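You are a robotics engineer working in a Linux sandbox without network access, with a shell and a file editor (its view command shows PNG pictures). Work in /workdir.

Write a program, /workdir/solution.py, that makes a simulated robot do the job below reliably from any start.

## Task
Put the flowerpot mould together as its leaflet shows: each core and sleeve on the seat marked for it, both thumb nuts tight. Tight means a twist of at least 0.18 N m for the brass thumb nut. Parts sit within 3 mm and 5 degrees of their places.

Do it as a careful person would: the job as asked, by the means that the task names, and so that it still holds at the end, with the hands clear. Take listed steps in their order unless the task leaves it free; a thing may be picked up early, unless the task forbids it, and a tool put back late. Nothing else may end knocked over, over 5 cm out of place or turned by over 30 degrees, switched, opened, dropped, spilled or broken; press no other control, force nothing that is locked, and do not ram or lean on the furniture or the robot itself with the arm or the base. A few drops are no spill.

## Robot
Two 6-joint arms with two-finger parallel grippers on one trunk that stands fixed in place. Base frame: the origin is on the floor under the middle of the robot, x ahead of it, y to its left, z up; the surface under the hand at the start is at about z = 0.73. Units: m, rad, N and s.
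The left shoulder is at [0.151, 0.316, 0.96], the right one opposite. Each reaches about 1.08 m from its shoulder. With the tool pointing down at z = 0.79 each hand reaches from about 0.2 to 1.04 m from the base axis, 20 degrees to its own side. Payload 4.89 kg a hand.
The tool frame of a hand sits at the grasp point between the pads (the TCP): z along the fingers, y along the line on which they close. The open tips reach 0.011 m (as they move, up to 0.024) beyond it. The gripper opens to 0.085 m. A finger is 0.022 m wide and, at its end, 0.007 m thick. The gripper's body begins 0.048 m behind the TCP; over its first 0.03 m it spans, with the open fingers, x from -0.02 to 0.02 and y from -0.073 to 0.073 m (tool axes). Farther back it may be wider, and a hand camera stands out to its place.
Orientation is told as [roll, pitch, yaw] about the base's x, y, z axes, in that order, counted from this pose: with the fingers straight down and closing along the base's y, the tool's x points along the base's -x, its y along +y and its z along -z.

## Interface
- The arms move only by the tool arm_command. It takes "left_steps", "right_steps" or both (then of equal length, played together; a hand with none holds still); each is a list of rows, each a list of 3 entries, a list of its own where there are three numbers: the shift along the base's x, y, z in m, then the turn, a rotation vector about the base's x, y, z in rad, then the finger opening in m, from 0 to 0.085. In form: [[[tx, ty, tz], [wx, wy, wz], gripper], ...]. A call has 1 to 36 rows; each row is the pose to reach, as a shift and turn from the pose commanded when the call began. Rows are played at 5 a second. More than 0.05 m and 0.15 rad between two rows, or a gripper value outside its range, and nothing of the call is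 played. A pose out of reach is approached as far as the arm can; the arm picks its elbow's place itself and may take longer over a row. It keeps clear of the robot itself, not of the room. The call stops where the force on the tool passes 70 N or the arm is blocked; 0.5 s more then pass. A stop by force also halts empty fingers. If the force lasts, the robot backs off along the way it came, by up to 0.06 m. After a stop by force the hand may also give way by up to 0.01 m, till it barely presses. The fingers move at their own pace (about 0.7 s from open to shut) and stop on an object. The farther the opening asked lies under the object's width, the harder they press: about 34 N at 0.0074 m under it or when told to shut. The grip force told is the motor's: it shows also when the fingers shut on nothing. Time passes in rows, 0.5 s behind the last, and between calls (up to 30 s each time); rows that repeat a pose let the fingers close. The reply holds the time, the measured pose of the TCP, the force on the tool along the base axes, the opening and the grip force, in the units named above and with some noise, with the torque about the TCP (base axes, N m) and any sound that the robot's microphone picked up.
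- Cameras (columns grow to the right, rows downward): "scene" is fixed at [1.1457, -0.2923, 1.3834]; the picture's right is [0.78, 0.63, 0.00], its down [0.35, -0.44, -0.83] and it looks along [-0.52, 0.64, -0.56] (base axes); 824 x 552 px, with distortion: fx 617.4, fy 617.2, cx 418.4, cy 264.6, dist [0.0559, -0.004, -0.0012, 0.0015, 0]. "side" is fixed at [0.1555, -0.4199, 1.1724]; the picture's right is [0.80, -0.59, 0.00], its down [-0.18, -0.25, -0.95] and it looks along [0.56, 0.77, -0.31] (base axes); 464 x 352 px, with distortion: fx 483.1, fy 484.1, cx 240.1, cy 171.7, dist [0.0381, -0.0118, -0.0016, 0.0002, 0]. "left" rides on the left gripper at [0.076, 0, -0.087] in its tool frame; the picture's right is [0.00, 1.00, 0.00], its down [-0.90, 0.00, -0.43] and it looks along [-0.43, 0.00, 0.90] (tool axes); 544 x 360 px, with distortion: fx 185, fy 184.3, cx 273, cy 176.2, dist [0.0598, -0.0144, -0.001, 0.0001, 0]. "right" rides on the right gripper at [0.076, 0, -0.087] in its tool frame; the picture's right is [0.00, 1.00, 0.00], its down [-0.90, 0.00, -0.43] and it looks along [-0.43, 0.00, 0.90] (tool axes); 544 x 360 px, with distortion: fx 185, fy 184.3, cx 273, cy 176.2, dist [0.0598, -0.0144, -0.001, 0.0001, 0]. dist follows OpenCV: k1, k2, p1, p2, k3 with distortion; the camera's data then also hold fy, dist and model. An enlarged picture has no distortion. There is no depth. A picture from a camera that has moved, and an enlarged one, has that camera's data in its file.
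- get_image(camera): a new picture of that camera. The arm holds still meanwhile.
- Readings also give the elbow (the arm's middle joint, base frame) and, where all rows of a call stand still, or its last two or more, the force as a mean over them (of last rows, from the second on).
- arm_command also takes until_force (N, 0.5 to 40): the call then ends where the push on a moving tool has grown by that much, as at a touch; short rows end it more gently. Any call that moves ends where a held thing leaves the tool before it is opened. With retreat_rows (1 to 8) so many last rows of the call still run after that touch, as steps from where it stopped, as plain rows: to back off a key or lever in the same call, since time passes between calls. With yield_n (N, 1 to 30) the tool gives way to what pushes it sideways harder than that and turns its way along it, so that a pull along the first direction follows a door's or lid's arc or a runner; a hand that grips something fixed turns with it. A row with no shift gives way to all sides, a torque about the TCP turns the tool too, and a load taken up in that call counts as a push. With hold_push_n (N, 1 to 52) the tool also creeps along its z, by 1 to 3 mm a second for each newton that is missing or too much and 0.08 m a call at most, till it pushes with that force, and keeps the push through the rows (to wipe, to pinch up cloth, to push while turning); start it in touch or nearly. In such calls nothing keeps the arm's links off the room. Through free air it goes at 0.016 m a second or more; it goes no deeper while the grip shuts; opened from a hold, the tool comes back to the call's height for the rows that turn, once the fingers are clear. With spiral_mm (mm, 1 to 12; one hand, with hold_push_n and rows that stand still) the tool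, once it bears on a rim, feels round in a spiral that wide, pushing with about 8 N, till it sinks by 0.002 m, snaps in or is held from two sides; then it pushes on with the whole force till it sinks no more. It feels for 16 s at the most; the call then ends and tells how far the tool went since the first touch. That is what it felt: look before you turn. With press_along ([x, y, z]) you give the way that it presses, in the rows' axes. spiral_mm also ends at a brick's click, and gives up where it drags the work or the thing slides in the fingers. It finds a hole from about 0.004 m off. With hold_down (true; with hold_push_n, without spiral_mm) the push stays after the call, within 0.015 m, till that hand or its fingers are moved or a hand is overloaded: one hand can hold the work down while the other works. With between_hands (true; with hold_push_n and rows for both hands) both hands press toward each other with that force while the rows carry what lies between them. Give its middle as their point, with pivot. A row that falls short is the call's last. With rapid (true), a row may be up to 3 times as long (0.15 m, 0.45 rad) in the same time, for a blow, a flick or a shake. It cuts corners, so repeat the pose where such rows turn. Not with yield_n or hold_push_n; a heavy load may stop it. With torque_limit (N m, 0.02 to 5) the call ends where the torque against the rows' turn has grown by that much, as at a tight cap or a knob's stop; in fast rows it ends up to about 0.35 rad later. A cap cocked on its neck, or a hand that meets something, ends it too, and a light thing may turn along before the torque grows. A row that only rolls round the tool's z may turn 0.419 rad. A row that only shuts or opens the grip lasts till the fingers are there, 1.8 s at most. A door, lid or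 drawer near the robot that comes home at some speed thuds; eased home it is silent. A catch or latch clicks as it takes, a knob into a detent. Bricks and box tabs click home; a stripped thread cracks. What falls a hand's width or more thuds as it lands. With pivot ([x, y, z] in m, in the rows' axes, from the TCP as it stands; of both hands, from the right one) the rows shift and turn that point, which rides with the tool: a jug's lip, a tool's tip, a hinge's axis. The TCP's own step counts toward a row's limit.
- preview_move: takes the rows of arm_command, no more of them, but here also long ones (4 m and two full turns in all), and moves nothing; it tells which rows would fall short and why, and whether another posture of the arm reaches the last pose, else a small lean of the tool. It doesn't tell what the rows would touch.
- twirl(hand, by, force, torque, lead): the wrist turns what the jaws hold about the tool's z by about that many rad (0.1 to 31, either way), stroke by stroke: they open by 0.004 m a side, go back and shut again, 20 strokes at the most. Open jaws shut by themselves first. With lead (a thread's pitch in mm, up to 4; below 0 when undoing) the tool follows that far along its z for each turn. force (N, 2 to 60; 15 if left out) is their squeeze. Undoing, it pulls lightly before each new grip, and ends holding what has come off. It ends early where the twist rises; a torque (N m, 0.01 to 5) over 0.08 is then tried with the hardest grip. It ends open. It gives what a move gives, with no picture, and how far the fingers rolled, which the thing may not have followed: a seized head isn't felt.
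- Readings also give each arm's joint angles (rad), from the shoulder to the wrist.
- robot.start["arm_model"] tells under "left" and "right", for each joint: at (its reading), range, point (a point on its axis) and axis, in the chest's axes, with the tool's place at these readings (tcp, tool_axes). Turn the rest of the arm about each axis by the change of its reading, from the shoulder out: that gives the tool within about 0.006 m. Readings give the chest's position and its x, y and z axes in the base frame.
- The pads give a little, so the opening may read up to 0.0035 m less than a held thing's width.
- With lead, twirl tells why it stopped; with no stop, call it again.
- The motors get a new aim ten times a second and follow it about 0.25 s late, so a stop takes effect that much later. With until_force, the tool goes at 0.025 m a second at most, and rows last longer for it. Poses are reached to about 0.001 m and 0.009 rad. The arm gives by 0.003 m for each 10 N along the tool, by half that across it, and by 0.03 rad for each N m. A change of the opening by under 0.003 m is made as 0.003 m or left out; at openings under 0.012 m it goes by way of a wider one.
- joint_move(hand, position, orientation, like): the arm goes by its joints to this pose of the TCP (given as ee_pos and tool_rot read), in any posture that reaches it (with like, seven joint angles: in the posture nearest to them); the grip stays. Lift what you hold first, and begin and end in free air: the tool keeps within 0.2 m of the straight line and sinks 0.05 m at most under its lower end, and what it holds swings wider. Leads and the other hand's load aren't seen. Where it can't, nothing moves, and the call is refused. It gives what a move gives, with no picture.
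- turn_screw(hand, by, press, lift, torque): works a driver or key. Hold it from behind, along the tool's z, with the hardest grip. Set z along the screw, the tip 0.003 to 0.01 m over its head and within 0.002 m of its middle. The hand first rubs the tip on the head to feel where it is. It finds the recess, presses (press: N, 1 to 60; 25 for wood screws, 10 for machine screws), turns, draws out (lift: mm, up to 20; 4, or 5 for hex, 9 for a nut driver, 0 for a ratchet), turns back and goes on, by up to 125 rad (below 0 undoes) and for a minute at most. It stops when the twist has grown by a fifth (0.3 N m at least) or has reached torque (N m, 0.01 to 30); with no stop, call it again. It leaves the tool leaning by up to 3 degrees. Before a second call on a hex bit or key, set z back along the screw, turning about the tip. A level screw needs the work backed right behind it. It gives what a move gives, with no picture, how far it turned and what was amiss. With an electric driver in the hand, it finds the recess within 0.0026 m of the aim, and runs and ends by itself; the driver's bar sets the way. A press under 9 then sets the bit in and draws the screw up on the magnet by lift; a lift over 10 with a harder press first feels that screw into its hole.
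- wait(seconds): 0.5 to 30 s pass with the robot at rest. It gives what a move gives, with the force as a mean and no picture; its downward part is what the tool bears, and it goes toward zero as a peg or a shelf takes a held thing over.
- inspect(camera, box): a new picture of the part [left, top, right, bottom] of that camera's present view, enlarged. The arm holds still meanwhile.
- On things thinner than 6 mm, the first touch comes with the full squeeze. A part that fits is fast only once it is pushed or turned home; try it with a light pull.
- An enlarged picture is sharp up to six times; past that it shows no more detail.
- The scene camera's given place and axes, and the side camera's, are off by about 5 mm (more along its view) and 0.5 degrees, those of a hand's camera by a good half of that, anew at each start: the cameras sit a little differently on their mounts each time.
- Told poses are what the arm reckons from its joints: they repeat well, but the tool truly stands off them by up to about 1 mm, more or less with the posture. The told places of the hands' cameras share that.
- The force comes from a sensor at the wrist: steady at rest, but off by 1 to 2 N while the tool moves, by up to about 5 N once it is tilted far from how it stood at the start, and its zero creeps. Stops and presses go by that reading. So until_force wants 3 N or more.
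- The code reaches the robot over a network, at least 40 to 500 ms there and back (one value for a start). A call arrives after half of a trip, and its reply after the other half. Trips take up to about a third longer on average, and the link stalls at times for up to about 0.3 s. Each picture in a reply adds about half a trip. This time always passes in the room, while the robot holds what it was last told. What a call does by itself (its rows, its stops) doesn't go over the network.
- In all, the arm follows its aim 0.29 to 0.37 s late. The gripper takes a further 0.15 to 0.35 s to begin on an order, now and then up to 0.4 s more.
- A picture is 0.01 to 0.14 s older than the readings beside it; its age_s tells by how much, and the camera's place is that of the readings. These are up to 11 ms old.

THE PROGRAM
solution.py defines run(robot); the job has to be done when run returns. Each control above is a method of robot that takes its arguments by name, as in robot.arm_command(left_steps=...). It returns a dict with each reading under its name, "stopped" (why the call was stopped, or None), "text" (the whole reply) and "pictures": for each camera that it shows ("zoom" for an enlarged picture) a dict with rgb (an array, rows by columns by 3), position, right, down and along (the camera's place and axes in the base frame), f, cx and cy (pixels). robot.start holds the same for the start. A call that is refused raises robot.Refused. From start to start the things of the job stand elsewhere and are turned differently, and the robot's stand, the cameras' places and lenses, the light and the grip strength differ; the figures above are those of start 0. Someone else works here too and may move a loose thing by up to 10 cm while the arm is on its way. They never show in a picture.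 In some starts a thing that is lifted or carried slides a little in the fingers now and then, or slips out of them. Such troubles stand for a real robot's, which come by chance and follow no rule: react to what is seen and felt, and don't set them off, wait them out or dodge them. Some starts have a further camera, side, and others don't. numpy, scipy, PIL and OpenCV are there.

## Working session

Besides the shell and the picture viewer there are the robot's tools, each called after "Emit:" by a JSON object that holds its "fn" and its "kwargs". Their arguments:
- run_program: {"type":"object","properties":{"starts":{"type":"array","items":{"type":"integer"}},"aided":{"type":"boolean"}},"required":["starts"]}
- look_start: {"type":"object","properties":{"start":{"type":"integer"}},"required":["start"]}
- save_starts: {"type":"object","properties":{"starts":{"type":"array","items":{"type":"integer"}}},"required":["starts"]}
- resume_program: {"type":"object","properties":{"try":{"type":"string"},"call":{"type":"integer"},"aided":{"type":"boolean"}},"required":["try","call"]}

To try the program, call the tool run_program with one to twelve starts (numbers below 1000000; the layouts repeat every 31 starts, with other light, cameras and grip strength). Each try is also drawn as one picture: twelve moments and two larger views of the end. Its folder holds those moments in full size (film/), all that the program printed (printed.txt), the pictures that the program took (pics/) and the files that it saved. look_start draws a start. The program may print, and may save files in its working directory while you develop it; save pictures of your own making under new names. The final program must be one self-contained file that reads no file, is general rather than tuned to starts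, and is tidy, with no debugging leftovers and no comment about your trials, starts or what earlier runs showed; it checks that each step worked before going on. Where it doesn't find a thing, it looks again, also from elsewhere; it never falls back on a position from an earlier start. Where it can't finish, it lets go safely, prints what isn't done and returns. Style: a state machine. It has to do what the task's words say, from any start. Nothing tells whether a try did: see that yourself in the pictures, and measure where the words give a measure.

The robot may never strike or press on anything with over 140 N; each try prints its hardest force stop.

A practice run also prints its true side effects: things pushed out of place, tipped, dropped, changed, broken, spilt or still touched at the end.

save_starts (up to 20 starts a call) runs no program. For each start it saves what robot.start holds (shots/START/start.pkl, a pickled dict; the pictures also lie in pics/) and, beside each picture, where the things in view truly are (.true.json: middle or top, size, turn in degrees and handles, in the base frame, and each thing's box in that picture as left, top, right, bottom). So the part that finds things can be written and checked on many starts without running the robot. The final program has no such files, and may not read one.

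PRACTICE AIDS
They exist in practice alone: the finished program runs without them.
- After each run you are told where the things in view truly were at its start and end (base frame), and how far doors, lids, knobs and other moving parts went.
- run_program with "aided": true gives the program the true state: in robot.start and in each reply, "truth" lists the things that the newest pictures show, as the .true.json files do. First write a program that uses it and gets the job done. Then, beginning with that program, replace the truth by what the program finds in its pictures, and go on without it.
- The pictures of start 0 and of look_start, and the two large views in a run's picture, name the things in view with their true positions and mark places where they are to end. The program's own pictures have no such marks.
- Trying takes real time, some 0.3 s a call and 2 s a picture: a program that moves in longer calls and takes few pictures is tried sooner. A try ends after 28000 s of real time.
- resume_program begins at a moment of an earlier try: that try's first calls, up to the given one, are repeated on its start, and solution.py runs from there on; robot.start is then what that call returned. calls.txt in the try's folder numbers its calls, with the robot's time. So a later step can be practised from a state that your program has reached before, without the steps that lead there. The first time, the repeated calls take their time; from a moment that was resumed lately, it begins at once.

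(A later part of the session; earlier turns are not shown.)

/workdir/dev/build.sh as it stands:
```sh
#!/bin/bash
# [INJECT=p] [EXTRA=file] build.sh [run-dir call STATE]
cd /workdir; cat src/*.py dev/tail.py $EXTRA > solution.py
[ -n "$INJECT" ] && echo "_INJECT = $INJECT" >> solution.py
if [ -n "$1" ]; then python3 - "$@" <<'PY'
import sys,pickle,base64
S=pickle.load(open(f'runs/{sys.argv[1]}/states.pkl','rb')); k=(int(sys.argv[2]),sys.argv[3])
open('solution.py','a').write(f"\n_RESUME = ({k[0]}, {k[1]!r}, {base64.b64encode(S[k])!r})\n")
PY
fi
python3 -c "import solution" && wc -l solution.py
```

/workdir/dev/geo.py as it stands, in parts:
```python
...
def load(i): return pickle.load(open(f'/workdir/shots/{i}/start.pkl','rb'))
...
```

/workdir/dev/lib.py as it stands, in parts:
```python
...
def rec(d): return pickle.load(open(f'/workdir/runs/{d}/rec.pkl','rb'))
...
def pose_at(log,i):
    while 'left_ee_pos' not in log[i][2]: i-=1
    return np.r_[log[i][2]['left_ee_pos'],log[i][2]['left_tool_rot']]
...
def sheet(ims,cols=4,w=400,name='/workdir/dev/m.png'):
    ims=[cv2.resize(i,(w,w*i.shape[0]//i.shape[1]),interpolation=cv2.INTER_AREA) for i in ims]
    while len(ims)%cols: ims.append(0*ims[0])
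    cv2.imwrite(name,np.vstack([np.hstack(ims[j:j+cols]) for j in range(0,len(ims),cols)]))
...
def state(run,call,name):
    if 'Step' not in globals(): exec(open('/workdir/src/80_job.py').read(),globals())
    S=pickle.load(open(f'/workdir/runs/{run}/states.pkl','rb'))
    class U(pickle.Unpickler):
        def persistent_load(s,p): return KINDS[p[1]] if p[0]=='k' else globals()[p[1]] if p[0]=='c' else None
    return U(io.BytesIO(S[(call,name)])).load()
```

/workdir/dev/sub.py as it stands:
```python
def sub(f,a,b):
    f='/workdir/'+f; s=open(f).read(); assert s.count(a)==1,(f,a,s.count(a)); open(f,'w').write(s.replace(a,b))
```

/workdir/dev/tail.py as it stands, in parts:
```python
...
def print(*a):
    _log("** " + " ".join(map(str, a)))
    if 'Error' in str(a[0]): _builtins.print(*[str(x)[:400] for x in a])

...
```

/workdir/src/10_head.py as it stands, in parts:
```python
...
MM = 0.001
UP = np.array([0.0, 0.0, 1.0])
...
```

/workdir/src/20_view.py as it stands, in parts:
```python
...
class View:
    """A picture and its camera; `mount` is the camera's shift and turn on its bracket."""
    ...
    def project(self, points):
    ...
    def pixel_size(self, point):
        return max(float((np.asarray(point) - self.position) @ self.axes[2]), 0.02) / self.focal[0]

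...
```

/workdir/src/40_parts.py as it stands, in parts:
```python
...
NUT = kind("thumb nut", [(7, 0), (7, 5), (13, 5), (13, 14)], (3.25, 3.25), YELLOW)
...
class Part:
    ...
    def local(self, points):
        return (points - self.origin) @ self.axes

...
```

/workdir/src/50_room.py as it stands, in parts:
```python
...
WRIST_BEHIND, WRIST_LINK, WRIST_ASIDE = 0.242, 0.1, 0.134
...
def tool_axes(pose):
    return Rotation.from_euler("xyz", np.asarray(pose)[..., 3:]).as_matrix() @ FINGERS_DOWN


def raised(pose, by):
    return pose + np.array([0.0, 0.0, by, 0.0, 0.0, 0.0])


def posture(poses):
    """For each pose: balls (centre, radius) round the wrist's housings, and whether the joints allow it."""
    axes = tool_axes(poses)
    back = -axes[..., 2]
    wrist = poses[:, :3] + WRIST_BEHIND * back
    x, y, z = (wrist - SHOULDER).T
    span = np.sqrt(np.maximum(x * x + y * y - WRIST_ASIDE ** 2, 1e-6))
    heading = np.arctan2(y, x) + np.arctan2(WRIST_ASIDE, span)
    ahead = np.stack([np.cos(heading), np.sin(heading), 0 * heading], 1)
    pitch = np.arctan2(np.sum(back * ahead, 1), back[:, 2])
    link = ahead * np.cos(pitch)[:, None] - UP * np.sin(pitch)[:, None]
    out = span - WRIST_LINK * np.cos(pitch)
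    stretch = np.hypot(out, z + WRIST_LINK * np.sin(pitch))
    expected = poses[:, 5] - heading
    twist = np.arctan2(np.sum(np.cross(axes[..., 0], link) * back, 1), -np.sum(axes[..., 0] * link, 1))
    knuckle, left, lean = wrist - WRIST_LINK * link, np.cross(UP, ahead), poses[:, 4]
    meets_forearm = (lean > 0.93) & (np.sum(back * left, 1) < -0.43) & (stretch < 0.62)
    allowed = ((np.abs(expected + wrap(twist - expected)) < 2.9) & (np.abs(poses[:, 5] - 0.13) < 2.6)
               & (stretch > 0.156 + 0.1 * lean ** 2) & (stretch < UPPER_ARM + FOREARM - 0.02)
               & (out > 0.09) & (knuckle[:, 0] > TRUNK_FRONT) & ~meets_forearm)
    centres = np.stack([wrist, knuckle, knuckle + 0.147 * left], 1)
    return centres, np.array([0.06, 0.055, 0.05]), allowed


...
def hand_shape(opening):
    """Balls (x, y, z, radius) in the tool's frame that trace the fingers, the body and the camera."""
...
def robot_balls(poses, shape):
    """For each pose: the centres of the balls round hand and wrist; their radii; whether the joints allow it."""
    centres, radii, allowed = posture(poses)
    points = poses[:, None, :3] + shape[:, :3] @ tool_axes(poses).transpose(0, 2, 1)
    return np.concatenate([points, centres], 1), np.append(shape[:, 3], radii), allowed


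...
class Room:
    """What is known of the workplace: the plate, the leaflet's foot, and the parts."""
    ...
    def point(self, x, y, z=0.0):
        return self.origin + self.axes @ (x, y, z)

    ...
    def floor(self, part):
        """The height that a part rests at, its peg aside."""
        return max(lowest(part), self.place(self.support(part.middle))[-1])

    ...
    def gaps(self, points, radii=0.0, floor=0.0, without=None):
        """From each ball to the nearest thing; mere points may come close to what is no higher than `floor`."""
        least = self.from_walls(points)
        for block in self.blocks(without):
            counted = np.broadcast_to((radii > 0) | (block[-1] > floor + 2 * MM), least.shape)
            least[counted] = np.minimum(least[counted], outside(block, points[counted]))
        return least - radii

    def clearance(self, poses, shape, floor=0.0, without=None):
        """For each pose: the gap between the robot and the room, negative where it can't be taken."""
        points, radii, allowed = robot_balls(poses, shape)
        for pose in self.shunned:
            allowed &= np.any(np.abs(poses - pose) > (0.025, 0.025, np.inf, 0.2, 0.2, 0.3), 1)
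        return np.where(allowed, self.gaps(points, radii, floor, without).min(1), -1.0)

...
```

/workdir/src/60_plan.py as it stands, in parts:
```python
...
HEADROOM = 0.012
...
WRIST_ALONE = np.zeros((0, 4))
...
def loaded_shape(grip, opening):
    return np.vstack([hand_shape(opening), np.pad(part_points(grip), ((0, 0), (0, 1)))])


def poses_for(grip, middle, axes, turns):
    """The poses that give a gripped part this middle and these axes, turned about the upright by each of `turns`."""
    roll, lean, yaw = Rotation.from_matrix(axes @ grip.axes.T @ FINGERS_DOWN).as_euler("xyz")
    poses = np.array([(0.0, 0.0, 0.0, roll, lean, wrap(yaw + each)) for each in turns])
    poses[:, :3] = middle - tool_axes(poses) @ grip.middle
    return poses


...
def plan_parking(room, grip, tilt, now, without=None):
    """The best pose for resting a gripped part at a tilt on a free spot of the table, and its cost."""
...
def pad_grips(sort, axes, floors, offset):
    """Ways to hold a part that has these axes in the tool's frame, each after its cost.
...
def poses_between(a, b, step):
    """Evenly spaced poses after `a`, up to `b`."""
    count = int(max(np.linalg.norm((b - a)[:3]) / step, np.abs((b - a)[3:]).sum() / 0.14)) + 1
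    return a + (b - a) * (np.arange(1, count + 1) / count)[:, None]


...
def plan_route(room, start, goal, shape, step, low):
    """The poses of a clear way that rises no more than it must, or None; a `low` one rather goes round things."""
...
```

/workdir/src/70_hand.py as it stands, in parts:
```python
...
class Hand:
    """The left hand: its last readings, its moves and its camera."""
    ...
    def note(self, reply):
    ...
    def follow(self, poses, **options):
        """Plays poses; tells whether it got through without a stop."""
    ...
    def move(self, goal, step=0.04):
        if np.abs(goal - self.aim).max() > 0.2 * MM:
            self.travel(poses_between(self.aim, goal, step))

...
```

View /workdir/runs/017_start62/film.png

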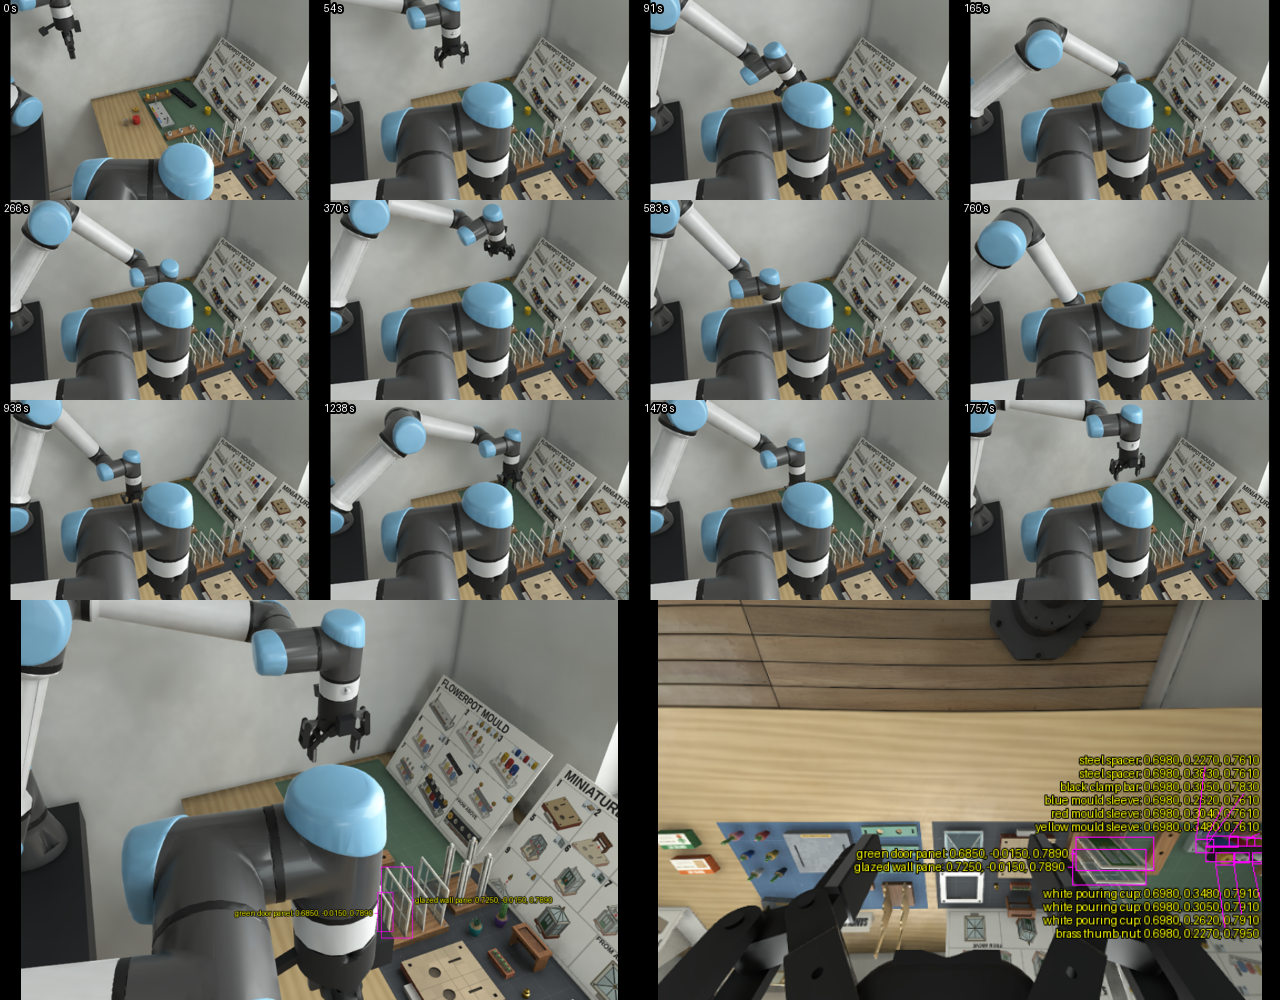

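```bash
cd /workdir; awk -F'[ #]+' '$2>=505 && $2<=562' runs/017_start62/log.txt | cut -c1-230; cd dev; cat > t23.py <<'E'
from lib import *
np.set_printoptions(precision=3,linewidth=220)
L=rec('017_start62')
j,h=state('017_start62',557,'SET_ASIDE'); room=j['room']; grip=j['grip']
for i in range(552,562):
    n,kw,r=L[i]
    if 'left_ee_pos' in r: print(i,n,len(kw.get('left_steps',[])),pose_at(L,i),np.array(r['left_ft_force']),np.array(r['left_joint angles']),r['time_s'])
print(L[558][2]['text'][:600])
pose,_=plan_parking(room,grip,0.0,h['aim']); print(pose)
r=plan_route(room,h['aim'],raised(pose,HEADROOM),loaded_shape(grip,grip.width),0.018,True)
pts,rad,ok=robot_balls(r,loaded_shape(grip,grip.width)); g=room.gaps(pts,rad)
for k in range(len(r)): print(k+1,r[k],(g[k,-3:]*1000).round(),(room.local(pts[k,-3:])*1000).round().astype(int).tolist(),round(g[k,:-3].min()*1000))
E
python3 t23.py
```

```text
940 #505 gripped 0.0253 0.026
944 #508 grip s0.48 [2.7 0.3 0. ] | err [-0.3  5.1  4.9] true tilt 0
952 #514 lowered 11.04
1017 #515 twirl [-0.1 -1.5 10. ] None
1072 #519 stopped: the grip shut on nothing
1072 #519 twirl [ 0.2 -1.3 12.1] the grip shut on nothing
1075 #522 check s0.76 [ 0.5 -1.2  0. ]
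1075 #522 > LOCATE thumb nut
1075 #522 > SEARCH
1089 #530 examined s0.69 [ 0.7 79.3 66.5] 0 [-0.3 77.9 53.7] 0.4531 | err [-1.3  2.6  1.3] true tilt 0
1089 #530 plan [0.697 0.386 0.82  0.    0.    1.573] 0.042 None
1097 #532 close s0.99 [ 0.2 -0.1  0. ]
1104 #535 close s0.94 [-0.2 -0.2  0. ]
1107 #537 gripped 0.0255 0.026
1109 #538 lowered 2.712
1172 #539 twirl [ 0.2 -1.3  0.9] the twist at the wrist rose to the torque asked for
1174 #542 check s0.99 [-0.2 -0.   0. ]
1174 #542 > LOCATE thumb nut
1184 #545 located s1.00 [0.8 0.5 0. ]
1184 #545 plan [ 0.946  0.534  0.759  0.     0.924 -2.223] 0.035 0
1187 #547 close s1.00 [ 0.5 -0.3  0. ]
1193 #550 close s0.96 [ 0.4 -0.2  0. ]
1200 #556 gripped 0.0253 0.026
1202 #557 > SET_ASIDE
1205 #558 stopped: stopped in row 12 (left hand): the arm was blocked
1205 #558 ** SET_ASIDE: stopped in row 12 (left hand): the arm was blocked; the commanded pose is now the measured one
1206 #559 held? 0.0253 [198.8 100.3   6.7]
1206 #559 > SET_ASIDE
1213 #561 aside [ 0.3  0.6 -8.   6.   2.   7.1] [173.6  49.4  23.8]
552 arm_command 2 [ 0.947  0.534  0.759  0.002  0.923 -2.217] [-1.7  1.4  2.9] [-0.122  1.223  0.     1.098  3.065  2.18  -2.585] 1195.3
553 arm_command 2 [ 0.947  0.534  0.759  0.002  0.923 -2.217] [-1.5  1.7  2.9] [-0.122  1.223  0.     1.098  3.065  2.18  -2.585] 1196.5
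554 arm_command 2 [ 0.947  0.534  0.759  0.002  0.923 -2.217] [-2.   1.6  3. ] [-0.122  1.223  0.     1.098  3.065  2.18  -2.585] 1197.6
555 arm_command 2 [ 0.947  0.534  0.76   0.002  0.923 -2.215] [-1.8  1.9  2.9] [-0.122  1.222  0.     1.098  3.065  2.182 -2.583] 1198.8
556 arm_command 2 [ 0.948  0.534  0.76   0.005  0.925 -2.215] [-1.2  3.5  6.6] [-0.122  1.222  0.     1.1    3.07   2.18  -2.585] 1200.4
557 arm_command 3 [ 0.946  0.532  0.769  0.     0.918 -2.224] [-1.   2.   2.3] [-0.122  1.201  0.     1.112  3.053  2.175 -2.585] 1201.7
558 arm_command 13 [ 0.889  0.398  0.774  0.01   0.925 -2.112] [-1.2  1.5  3.1] [ 0.072  1.11   0.     1.262  2.923  2.356 -2.279] 1205.0
559 arm_command 2 [ 0.889  0.398  0.774  0.01   0.925 -2.112] [-1.1  1.4  2.6] [ 0.072  1.11   0.     1.262  2.923  2.356 -2.279] 1206.2
560 arm_command 5 [ 0.871  0.358  0.781  0.011  0.925 -2.077] [-0.8  1.7  2. ] [ 0.133  1.079  0.     1.286  2.829  2.403 -2.159] 1208.2
561 arm_command 24 [ 0.871  0.358  0.76   0.011  0.927 -2.077] [-0.9  1.2  3.9] [ 0.131  1.115  0.     1.274  2.855  2.403 -2.161] 1213.2
time_s: 1205.0
left_ee_pos: [0.8889, 0.3978, 0.7741]
left_tool_rot: [0.01, 0.925, -2.112]
left_ft_force: [-1.2, 1.5, 3.1]
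left_ft_torque: [-0.43, 0.14, -0.21]
left_opening: 0.0253
left_gripper_force: 24.4
left_joint angles: [0.072, 1.11, 0.0, 1.262, 2.923, 2.356, -2.279]
left_elbow: [0.439, 0.3861, 1.1491]
right_ee_pos: [0.4498, -0.3502, 1.0805]
right_tool_rot: [0.0, 0.002, -0.001]
right_ft_force: [-0.5, -0.1, -0.4]
right_ft_torque: [0.0, -0.07, 0.0]
right_opening: 0.0853
right_gripper_force: 0.1
right_joint angles: [-0.169, -0.278, 0.0, 1.967, 1.688, 1.571, -0.168]
right_elbow: [-0.0539, -0.3
[ 0.871  0.358  0.76   0.005  0.925 -2.084]
1 [ 0.946  0.532  0.79   0.     0.918 -2.224] [120.  27.   6.] [[132, 72, 193], [59, 63, 125], [41, 209, 125]] 8
2 [ 0.939  0.517  0.79   0.     0.919 -2.211] [118.  28.  22.] [[127, 54, 192], [53, 47, 126], [38, 193, 126]] 23
3 [ 0.932  0.501  0.789  0.001  0.919 -2.199] [116.  31.  37.] [[122, 37, 191], [46, 31, 126], [35, 178, 126]] 25
4 [ 0.926  0.485  0.788  0.001  0.92  -2.186] [116.  30.  53.] [[117, 20, 190], [40, 16, 126], [32, 162, 126]] 27
5 [ 0.919  0.469  0.786  0.002  0.921 -2.173] [112.  29.  42.] [[112, 2, 188], [33, 0, 127], [29, 147, 127]] 26
6 [ 0.912  0.453  0.778  0.002  0.921 -2.16 ] [102.  22.  27.] [[107, -15, 180], [27, -15, 120], [26, 132, 120]] 18
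7 [ 0.905  0.437  0.778  0.003  0.922 -2.148] [100.  23.  21.] [[102, -32, 180], [20, -31, 122], [23, 116, 122]] 18
8 [ 0.898  0.421  0.776  0.003  0.922 -2.135] [95. 23. 16.] [[97, -49, 178], [14, -46, 122], [20, 101, 122]] 16
9 [ 0.891  0.405  0.774  0.004  0.923 -2.122] [91. 18. 14.] [[92, -67, 175], [8, -61, 122], [17, 85, 122]] 14
10 [ 0.884  0.389  0.772  0.004  0.924 -2.11 ] [87. 18. 15.] [[87, -84, 174], [1, -76, 123], [14, 70, 123]] 12
11 [ 0.878  0.373  0.772  0.005  0.924 -2.097] [85. 21. 19.] [[82, -101, 174], [-5, -91, 126], [11, 55, 126]] 12
12 [ 0.871  0.358  0.772  0.005  0.925 -2.084] [85. 28. 25.] [[77, -118, 173], [-11, -106, 129], [8, 40, 129]] 12
```

```bash
cd /workdir; python3 - <<'E'
import pickle
L=pickle.load(open('runs/017_start62/rec.pkl','rb'))
print(list(L[0][2]['pictures'])); 
import numpy as np
m=L[0][2]['arm_model']['left']; print(m)
for c in L[0][2]['pictures']: print(c, np.round(L[0][2]['pictures'][c]['position'],2))
E
sed -n 556,560p runs/017_start62/calls.txt | cut -c1-200
```

```text
['scene', 'right', 'left', 'side']
{'at': [-0.53215, -0.57753, 0.0, 2.12005, 1.54147, 1.5708, -0.53006], 'range': [[-2.96706, 2.96706], [-1.65806, 1.95477], [0.0, 0.0], [0.03491, 2.86234], [-1.15192, 4.76475], [-2.96706, 2.96706], [-3.05433, 3.05433]], 'point': [[0.06, 0.42, 0.0], [0.13, 0.3011, 0.0], [0.13, 0.3011, 0.0], [-0.1364, 0.2962, 0.3561], [0.2013, 0.495, 0.3672], [0.2657, 0.3856, 0.3672], [0.3518, 0.4363, 0.2671]], 'axis': [[0.0, 0.0, -1.0], [-0.5073, 0.8617, 0.0], [0.0, 0.0, 0.0], [-0.5073, 0.8617, 0.0], [0.5073, -0.8617, 0.0], [0.8617, 0.5073, -0.0009], [0.0008, 0.0004, 1.0]], 'slides': [False, False, False, False, False, False, False], 'tcp': [0.3517, 0.4362, 0.125], 'tool_axes': [[-1.0, -0.0021, 0.0009], [-0.0021, 1.0, -0.0004], [-0.0008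, -0.0004, -1.0]]}
scene [ 0.32 -0.64  1.61]
right [ 0.37 -0.43  1.11]
left [0.28 0.44 1.17]
side [ 0.95 -0.91  1.15]
556 1200.4 s arm_command
557 1201.7 s arm_command
558 1205.0 s arm_command
559 1206.2 s arm_command
560 1208.2 s arm_command
```

```bash
cd /workdir; cat > dev/x_block.py <<'E'

def run(robot):
    np.set_printoptions(precision=3)
    robot.arm_command(right_steps=[[[-0.02*k,-0.035*k,0.0],[0,0,0],0.085] for k in range(1,9)])
    r = robot.get_image(camera='left'); robot.start = {**robot.start, **r}
    hand = Hand(robot); hand.asked = 0.018
    R = np.array([[0.946,0.532,0.79,0.,0.918,-2.224],[0.939,0.517,0.79,0.,0.919,-2.211],[0.932,0.501,0.789,0.001,0.919,-2.199],[0.926,0.485,0.788,0.001,0.92,-2.186],[0.919,0.469,0.786,0.002,0.921,-2.173],[0.912,0.453,0.778,0.002,0.921,-2.16],[0.905,0.437,0.778,0.003,0.922,-2.148],[0.898,0.421,0.776,0.003,0.922,-2.135],[0.891,0.405,0.774,0.004,0.923,-2.122],[0.884,0.389,0.772,0.004,0.924,-2.11],[0.878,0.373,0.772,0.005,0.924,-2.097]])
    hand.follow(R[:6])
    for k in range(6, 11):
        ok = hand.follow(poses_between(hand.aim, R[k], 0.006))
        _builtins.print(k, ok, hand.pose - R[k], hand.stopped)
        if k >= 7:
            for cam in ('scene', 'side'):
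                v = View(robot.get_image(camera=cam)['pictures'][cam]); c = v.project(np.array([0.70, 0.33, 0.82])); w = 0.2 / v.pixel_size(np.array([0.70, 0.33, 0.82]))
                z = robot.inspect(camera=cam, box=[int(c[0] - w), int(c[1] - w * .67), int(c[0] + w), int(c[1] + w * .67)])['pictures']['zoom']
                cv2.imwrite(f'b{k}_{cam}.jpg', z['rgb'][:, :, ::-1])
        if not ok: break
E
EXTRA=dev/x_block.py dev/build.sh
```

```text
1998 solution.py
```

Emit:
{"fn": "resume_program", "kwargs": {"try": "017_start62", "call": 557}}

```text
start 62: the program ran to its end; ended at 1217 s after 24 calls; force stops 0; side effects: pm nut1 is still touched; picture: runs/018_start62/film.png
truly, at the start (base frame, m): small brass core middle [0.733, 0.45, 0.748], turned -90.0 degrees; yellow mould sleeve middle [0.915, 0.234, 0.747], turned 130.0 degrees; white pouring cup middle [0.678, 0.155, 0.745], turned -90.0 degrees; medium brass core middle [0.788, 0.45, 0.749], turned -90.0 degrees; red mould sleeve middle [0.569, 0.302, 0.747], turned -121.0 degrees; white pouring cup middle [0.733, 0.155, 0.745], turned -90.0 degrees; large brass core middle [0.678, 0.45, 0.751], turned -90.0 degrees; blue mould sleeve middle [0.847, 0.093, 0.747], turned -160.0 degrees; white pouring cup middle [0.788, 0.155, 0.745], turned -90.0 degrees; black clamp bar middle [0.857, 0.395, 0.735], turned -78.0 degrees; steel spacer middle [0.643, 0.07, 0.747], turned -71.0 degrees; steel spacer middle [0.518, 0.304, 0.747], turned -160.0 degrees; brass thumb nut middle [0.592, 0.388, 0.737], turned -166.0 degrees; brass thumb nut middle [0.955, 0.541, 0.737], turned 67.0 degrees
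truly, at the end (base frame, m): yellow mould sleeve middle [0.698, 0.348, 0.761], turned 92.0 degrees; white pouring cup middle [0.678, 0.155, 0.745], turned -90.0 degrees; red mould sleeve middle [0.698, 0.304, 0.761], turned 180.0 degrees; white pouring cup middle [0.733, 0.155, 0.745], turned -90.0 degrees; blue mould sleeve middle [0.698, 0.262, 0.761], turned -138.0 degrees; white pouring cup middle [0.788, 0.155, 0.745], turned -90.0 degrees; black clamp bar middle [0.698, 0.305, 0.783], turned -90.0 degrees; steel spacer middle [0.698, 0.227, 0.761], turned -159.0 degrees; brass thumb nut middle [0.698, 0.383, 0.795], turned -128.0 degrees; brass thumb nut middle [0.883, 0.381, 0.747], turned 75.0 degrees; mould leaflet middle [1.058, 0.277, 0.863], turned -90.0 degrees; grooved white post middle [0.867, 0.024, 0.801], turned -90.0 degrees; grooved white post middle [0.919, 0.024, 0.801], turned -90.0 degrees; glazed wall pane middle [0.805, -0.015, 0.789], turned -90.0 degrees; grooved white post middle [0.867, -0.028, 0.801], turned -90.0 degrees; grooved white post middle [0.919, -0.028, 0.801], turned -90.0 degrees
6 True [ 0.001 -0.     0.     0.004  0.001  0.01 ] None
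7 True [0.001 0.001 0.002 0.008 0.003 0.007] None
8 True [0.    0.    0.002 0.    0.002 0.   ] None
9 True [ 0.    -0.002 -0.002  0.001  0.003  0.005] None
10 True [-0.001  0.    -0.002  0.    -0.008 -0.001] None
```

```bash
cd /workdir; ls runs/018_start62; cd dev; python3 - <<'E'
from lib import *
ims=[cv2.imread(f'/workdir/runs/018_start62/b{k}_{c}.jpg') for c in ('scene','side') for k in (8,9,10)]
sheet([cv2.resize(i,(540,360)) for i in ims],3,540)
E
```

```text
b10_scene.jpg
b10_side.jpg
b7_scene.jpg
b7_side.jpg
b8_scene.jpg
b8_side.jpg
b9_scene.jpg
b9_side.jpg
calls.txt
film
film.png
pics
printed.txt
solution.py
```

View /workdir/dev/m.png

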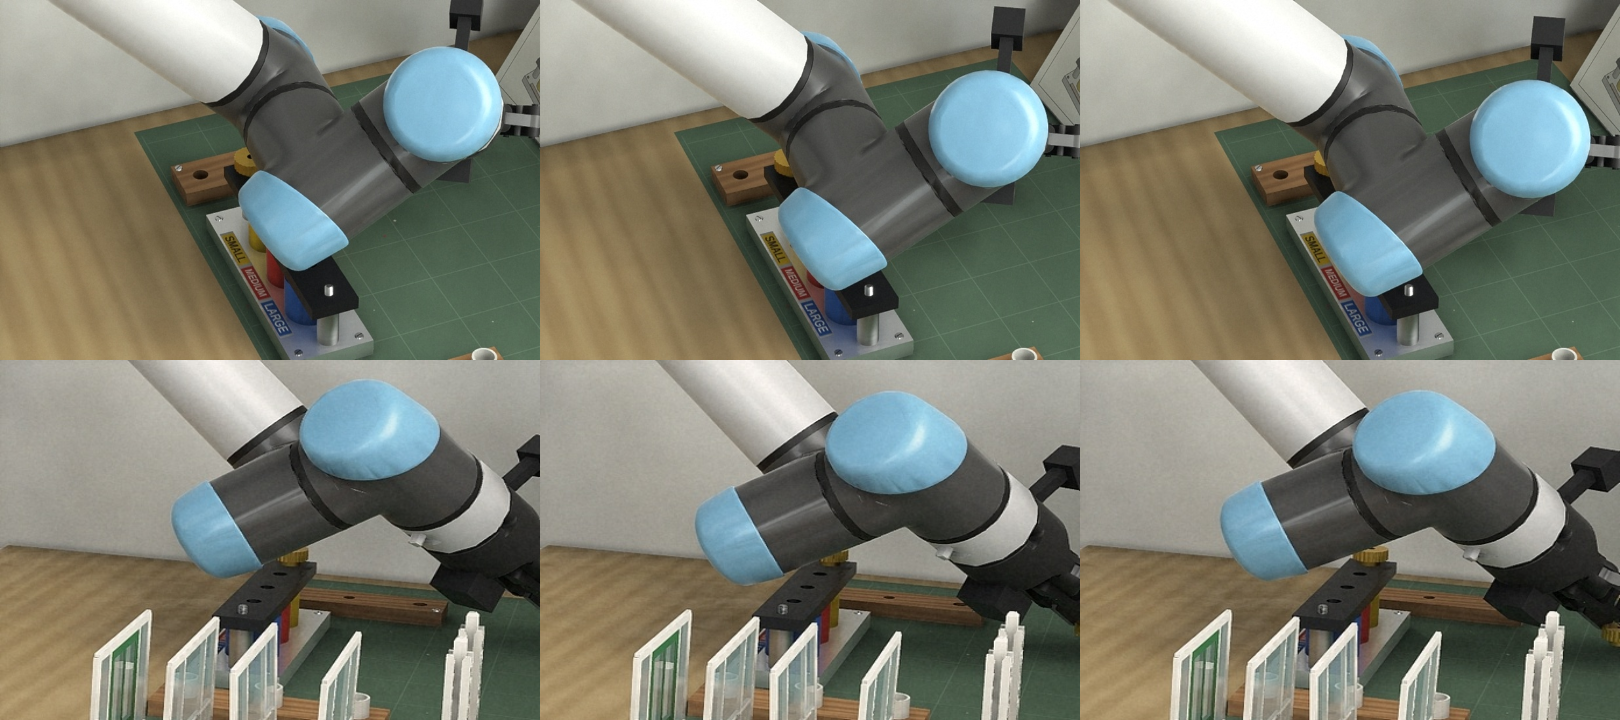

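```bash
cd /workdir; python3 - <<'E'
import pickle
L=pickle.load(open('runs/017_start62/rec.pkl','rb'))
rows=L[558][1]['left_steps']
open('dev/x_block.py','w').write('''
_ROWS = %r
def run(robot):
    np.set_printoptions(precision=4)
    r = robot.get_image(camera='left'); robot.start = {**robot.start, **r}
    hand = Hand(robot); hand.asked = 0.018
    home = hand.pose.copy()
    for dz in (0.0, 0.0, 0.006, 0.012):
        rows = [[[s[0], s[1], s[2] + dz], w, g] for s, w, g in _ROWS]
        r = robot.arm_command(left_steps=rows); hand.note(r)
        _builtins.print(dz, hand.pose, hand.stopped)
        hand.move(raised(hand.aim, 0.03)); hand.move(raised(home, 0.03), 0.02); hand.move(home, 0.01)
    hand.move(raised(home, 0.03))
    goal = np.array([0.887, 0.395, 0.785, 0.004, 0.924, -2.114])
    hand.move(raised(goal, 0.02), 0.015)
    for k in range(8):
        hand.follow(raised(goal, -0.003 * k)[None])
        _builtins.print(round(goal[2] - 0.003 * k, 3), (hand.pose - raised(goal, -0.003 * k)) * 1000, hand.stopped)
        if hand.stopped: break
'''%(rows,))
E
EXTRA=dev/x_block.py dev/build.sh
```

```text
2000 solution.py
```

Emit:
{"fn": "resume_program", "kwargs": {"try": "017_start62", "call": 557}}

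```text
start 62: the program ran to its end; ended at 1251 s after 27 calls; force stops 0; side effects: pm nut0 is still touched; pm nut1 is still touched; picture: runs/019_start62/film.png
truly, at the start (base frame, m): small brass core middle [0.733, 0.45, 0.748], turned -90.0 degrees; yellow mould sleeve middle [0.915, 0.234, 0.747], turned 130.0 degrees; white pouring cup middle [0.678, 0.155, 0.745], turned -90.0 degrees; medium brass core middle [0.788, 0.45, 0.749], turned -90.0 degrees; red mould sleeve middle [0.569, 0.302, 0.747], turned -121.0 degrees; white pouring cup middle [0.733, 0.155, 0.745], turned -90.0 degrees; large brass core middle [0.678, 0.45, 0.751], turned -90.0 degrees; blue mould sleeve middle [0.847, 0.093, 0.747], turned -160.0 degrees; white pouring cup middle [0.788, 0.155, 0.745], turned -90.0 degrees; black clamp bar middle [0.857, 0.395, 0.735], turned -78.0 degrees; steel spacer middle [0.643, 0.07, 0.747], turned -71.0 degrees; steel spacer middle [0.518, 0.304, 0.747], turned -160.0 degrees; brass thumb nut middle [0.592, 0.388, 0.737], turned -166.0 degrees; brass thumb nut middle [0.955, 0.541, 0.737], turned 67.0 degrees
truly, at the end (base frame, m): yellow mould sleeve middle [0.698, 0.348, 0.761], turned 92.0 degrees; white pouring cup middle [0.678, 0.155, 0.745], turned -90.0 degrees; red mould sleeve middle [0.698, 0.304, 0.761], turned 180.0 degrees; white pouring cup middle [0.733, 0.155, 0.745], turned -90.0 degrees; blue mould sleeve middle [0.698, 0.262, 0.761], turned -138.0 degrees; white pouring cup middle [0.788, 0.155, 0.745], turned -90.0 degrees; black clamp bar middle [0.698, 0.305, 0.783], turned -90.0 degrees; steel spacer middle [0.698, 0.383, 0.761], turned -67.0 degrees; steel spacer middle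 [0.698, 0.227, 0.761], turned -159.0 degrees; brass thumb nut middle [0.698, 0.383, 0.795], turned -132.0 degrees; brass thumb nut middle [0.897, 0.404, 0.753], turned 75.0 degrees; mould leaflet middle [1.058, 0.277, 0.863], turned -90.0 degrees; grooved white post middle [0.867, 0.024, 0.801], turned -90.0 degrees; grooved white post middle [0.919, 0.024, 0.801], turned -90.0 degrees; glazed wall pane middle [0.805, -0.015, 0.789], turned -90.0 degrees; grooved white post middle [0.867, -0.028, 0.801], turned -90.0 degrees
0.0 [ 0.8715  0.3576  0.773   0.007   0.925  -2.082 ] None
0.0 [ 0.8969  0.4193  0.779   0.014   0.928  -2.122 ] stopped in row 10 (left hand): the arm was blocked; the commanded pose is now the measured one
0.006 [ 0.8719  0.3585  0.7787  0.005   0.925  -2.08  ] None
0.012 [ 0.8698  0.3574  0.7846  0.007   0.923  -2.087 ] None
0.785 [ 0.6  0.4  0.6  0.  -1.   0. ] None
0.782 [ 0.5  0.5  0.2  0.  -1.   0. ] None
0.779 [ 0.5  0.4  0.   0.  -1.   0. ] None
0.776 [ 0.4  0.3  0.2  0.  -1.   0. ] None
0.773 [ 0.5  0.6  0.2  0.  -1.   0. ] None
0.77 [0.8 0.6 2.9 3.  1.  4. ] None
0.767 [ 1.4  0.5  7.  15.   5.  15. ] None
0.764 [ 3.3  0.7 12.7 29.  13.  27. ] stopped in row 2 (left hand): the arm was blocked (forearm on something outside); the commanded pose is now the measured one
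```

```bash
cd /workdir; cat > dev/x_block.py <<'E'

def run(robot):
    np.set_printoptions(precision=1)
    r = robot.get_image(camera='left'); robot.start = {**robot.start, **r}
    hand = Hand(robot); hand.asked = 0.018
    room = Room(np.array([0.699, 0.306, 0.743, 0.001]))
    hand.move(raised(hand.aim, 0.045))
    for kx in (45, 30, 15, 0, -20, -40):
        goal = np.array([0.9, 0.52, 0.8, 0.0, 0.92, -2.2])
        for _ in range(4):
            goal[:2] += room.point(kx * MM, 0.058)[:2] - posture(goal[None])[0][0, 1, :2]
        hand.move(raised(goal, 0.012), 0.015)
        for k in range(20):
            aim = raised(goal, -0.002 * k)
            hand.follow(aim[None])
            off = hand.pose - aim
            if k == 0: base = off
            if hand.stopped or np.abs(off - base)[3:].max() > 0.008 or (off - base)[2] > 0.003: break
        c = room.local(posture(hand.pose[None])[0][0]) * 1000
        _builtins.print(kx, k, (off - base) * 1000, 'knuckle', c[1], 'end', c[2], (hand.stopped or '')[28:75])
        hand.move(raised(goal, 0.012), 0.015)
E
EXTRA=dev/x_block.py dev/build.sh
```

```text
2002 solution.py
```

Emit:
{"fn": "resume_program", "kwargs": {"try": "017_start62", "call": 557}}

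```text
start 62: the program ran to its end; ended at 1331 s after 108 calls; force stops 0; side effects: pm nut1 is still touched; picture: runs/020_start62/film.png
truly, at the start (base frame, m): small brass core middle [0.733, 0.45, 0.748], turned -90.0 degrees; yellow mould sleeve middle [0.915, 0.234, 0.747], turned 130.0 degrees; white pouring cup middle [0.678, 0.155, 0.745], turned -90.0 degrees; medium brass core middle [0.788, 0.45, 0.749], turned -90.0 degrees; red mould sleeve middle [0.569, 0.302, 0.747], turned -121.0 degrees; white pouring cup middle [0.733, 0.155, 0.745], turned -90.0 degrees; large brass core middle [0.678, 0.45, 0.751], turned -90.0 degrees; blue mould sleeve middle [0.847, 0.093, 0.747], turned -160.0 degrees; white pouring cup middle [0.788, 0.155, 0.745], turned -90.0 degrees; black clamp bar middle [0.857, 0.395, 0.735], turned -78.0 degrees; steel spacer middle [0.643, 0.07, 0.747], turned -71.0 degrees; steel spacer middle [0.518, 0.304, 0.747], turned -160.0 degrees; brass thumb nut middle [0.592, 0.388, 0.737], turned -166.0 degrees; brass thumb nut middle [0.955, 0.541, 0.737], turned 67.0 degrees
truly, at the end (base frame, m): yellow mould sleeve middle [0.698, 0.348, 0.761], turned 92.0 degrees; white pouring cup middle [0.678, 0.155, 0.745], turned -90.0 degrees; red mould sleeve middle [0.698, 0.304, 0.761], turned 180.0 degrees; white pouring cup middle [0.733, 0.155, 0.745], turned -90.0 degrees; blue mould sleeve middle [0.698, 0.262, 0.761], turned -138.0 degrees; white pouring cup middle [0.788, 0.155, 0.745], turned -90.0 degrees; black clamp bar middle [0.698, 0.305, 0.783], turned -90.0 degrees; steel spacer middle [0.698, 0.383, 0.761], turned -67.0 degrees; steel spacer middle [0.698, 0.227, 0.761], turned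 -159.0 degrees; brass thumb nut middle [0.698, 0.383, 0.795], turned -125.0 degrees; brass thumb nut middle [0.853, 0.536, 0.788], turned 69.0 degrees; mould leaflet middle [1.058, 0.277, 0.863], turned -90.0 degrees
45 16 [0.9 0.5 3.2 3.  1.  4. ] knuckle [ 46.5  58.  108.6] end [ 29.8 204.1 108.6] 
30 11 [ 0.5 -0.2  3.8  5.   1.   3. ] knuckle [ 29.6  58.4 118.4] end [ 12.4 204.4 118.4] 
15 10 [0.3 0.3 3.2 3.  2.  4. ] knuckle [ 15.7  57.4 119.2] end [ -1.7 203.4 119.2] 
0 13 [ 0.9 -1.4  3.1 13.  -4.   9. ] knuckle [  0.3  56.8 113.9] end [-17.3 202.8 113.9] 
-20 19 [-0.2  0.7  3.8 -6.   4.  -2. ] knuckle [-20.1  58.6 101.9] end [-38.7 204.5 101.9] 
-40 19 [ 0.  -0.4  0.1  0.   0.   0. ] knuckle [-40.6  58.1  98.2] end [-59.8 203.9  98.2]
```

```bash
cd /workdir/dev; python3 - <<'E'
from sub import sub
sub('src/50_room.py','''    centres = np.stack([wrist, knuckle, knuckle + 0.147 * left], 1)
    return centres, np.array([0.06, 0.055, 0.05]), allowed
''','''    rim = [knuckle - 0.032 * link + 0.016 * (np.cos(a) * left + np.sin(a) * np.cross(link, left))
           for a in np.arange(6) * np.pi / 3 + np.pi / 2]
    centres = np.stack([wrist, knuckle, knuckle + WRIST_ASIDE * left, *rim], 1)
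    return centres, np.array([0.065, 0.05, 0.065] + [0.029] * len(rim)), allowed
''')
E
cat > t24.py <<'E'
from lib import *
np.set_printoptions(precision=3)
j,h=state('017_start62',545,'GRASP'); room,p=j['room'],j['part']; room.shunned=[]
# check against the probes: the model's gap at the moments of contact
for kx,ky,kz in ((46.5,58,108.6),(29.6,58.4,118.4),(15.7,57.4,119.2),(0.3,56.8,113.9),(-20.1,58.6,101.9),(-40.6,58.1,98.2)):
    goal=np.array([0.9,0.52,0.8,0,0.92,-2.2])
    for _ in range(6): goal[:3]+=room.point(kx*MM,ky*MM,kz*MM)-posture(goal[None])[0][0,1]
    c,r,_=posture(goal[None]); g=room.gaps(c,r)[0]*1000; print(kx,g[[1,2]].round(1),g[3:].min().round(1))
c,r,_=posture(np.array([[0.887,0.395,0.7725,0.004,0.924,-2.114]])); print('forearm',(room.gaps(c,r)[0]*1000).round(1))
print(room.leaflet, room.local(p.origin)*1000)
allp=list(room.parts)
for name,parts in (('all',allp),('no nut',[q for q in allp if q.kind is not NUT or q is p]),('bare',[p])):
  room.parts=parts
  for rolls in ((0,),(-0.2,-0.1,0.1,0.2)):
    res=[]
    for lean,roll in product(np.arange(0.66,1.1,0.021),rolls):
        axes=tool_axes([0,0,0,roll,lean,0]).T
        for cost,grip in pad_grips(NUT,axes,[(UP,0.0)],0.0):
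            poses=poses_for(grip,p.middle,np.eye(3),np.arange(-2.7,-1.7,0.02))
            w=room.clearance(poses,WRIST_ALONE); f=room.clearance(poses,hand_shape(0.035),room.floor(p),p)
            k=np.argmax(np.minimum(w-0.001,f)); res.append((min(w[k]-0.001,f[k]),w[k],f[k],cost,poses[k]))
    res.sort(key=lambda r:-r[0])
    for r in res[:2]: print(name,'wrist %.1f all %.1f cost %.1f'%(r[1]*1000,r[2]*1000,r[3]),r[4])
E
python3 t24.py
```

```text
46.5 [13.1  8.9] -1.4
29.6 [14.5  8.5] 1.5
15.7 [12.5  9.6] 0.4
0.3 [ 6.5 10.2] -2.9
-20.1 [-3.6  8.5] -0.8
-40.6 [1.5 9.1] 12.1
forearm [82.9 21.8 -0.4 46.3 38.4 22.7 15.  25.8 40.1]
(np.float64(0.26600000000000007), np.float64(0.010000000000000286), np.float64(0.18600000000000005)) [257.405 235.778 -14.   ]
all wrist 6.0 all 3.9 cost 1.3 [ 0.946  0.532  0.758  0.     0.891 -2.18 ]
all wrist 7.7 all 3.8 cost 2.2 [ 0.948  0.535  0.762  0.     0.912 -2.16 ]
all wrist 6.9 all 6.1 cost 2.1 [ 0.945  0.533  0.761  0.2    0.87  -1.9  ]
all wrist 7.9 all 5.8 cost 2.1 [ 0.946  0.533  0.762  0.2    0.849 -1.86 ]
no nut wrist 7.0 all 4.2 cost 1.4 [ 0.947  0.534  0.76   0.     0.912 -2.18 ]
no nut wrist 6.1 all 3.9 cost 1.3 [ 0.946  0.532  0.758  0.     0.891 -2.18 ]
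no nut wrist 7.7 all 6.3 cost 2.0 [ 0.945  0.533  0.761  0.2    0.891 -1.92 ]
no nut wrist 6.9 all 6.1 cost 2.1 [ 0.945  0.533  0.761  0.2    0.87  -1.9  ]
bare wrist 7.2 all 4.9 cost 1.4 [ 0.946  0.533  0.759  0.     0.933 -2.2  ]
bare wrist 5.8 all 4.7 cost 1.4 [ 0.946  0.533  0.759  0.     0.954 -2.2  ]
bare wrist 8.2 all 6.7 cost 1.9 [ 0.945  0.533  0.76   0.2    0.912 -1.94 ]
bare wrist 7.7 all 6.3 cost 2.0 [ 0.945  0.533  0.761  0.2    0.891 -1.92 ]
```

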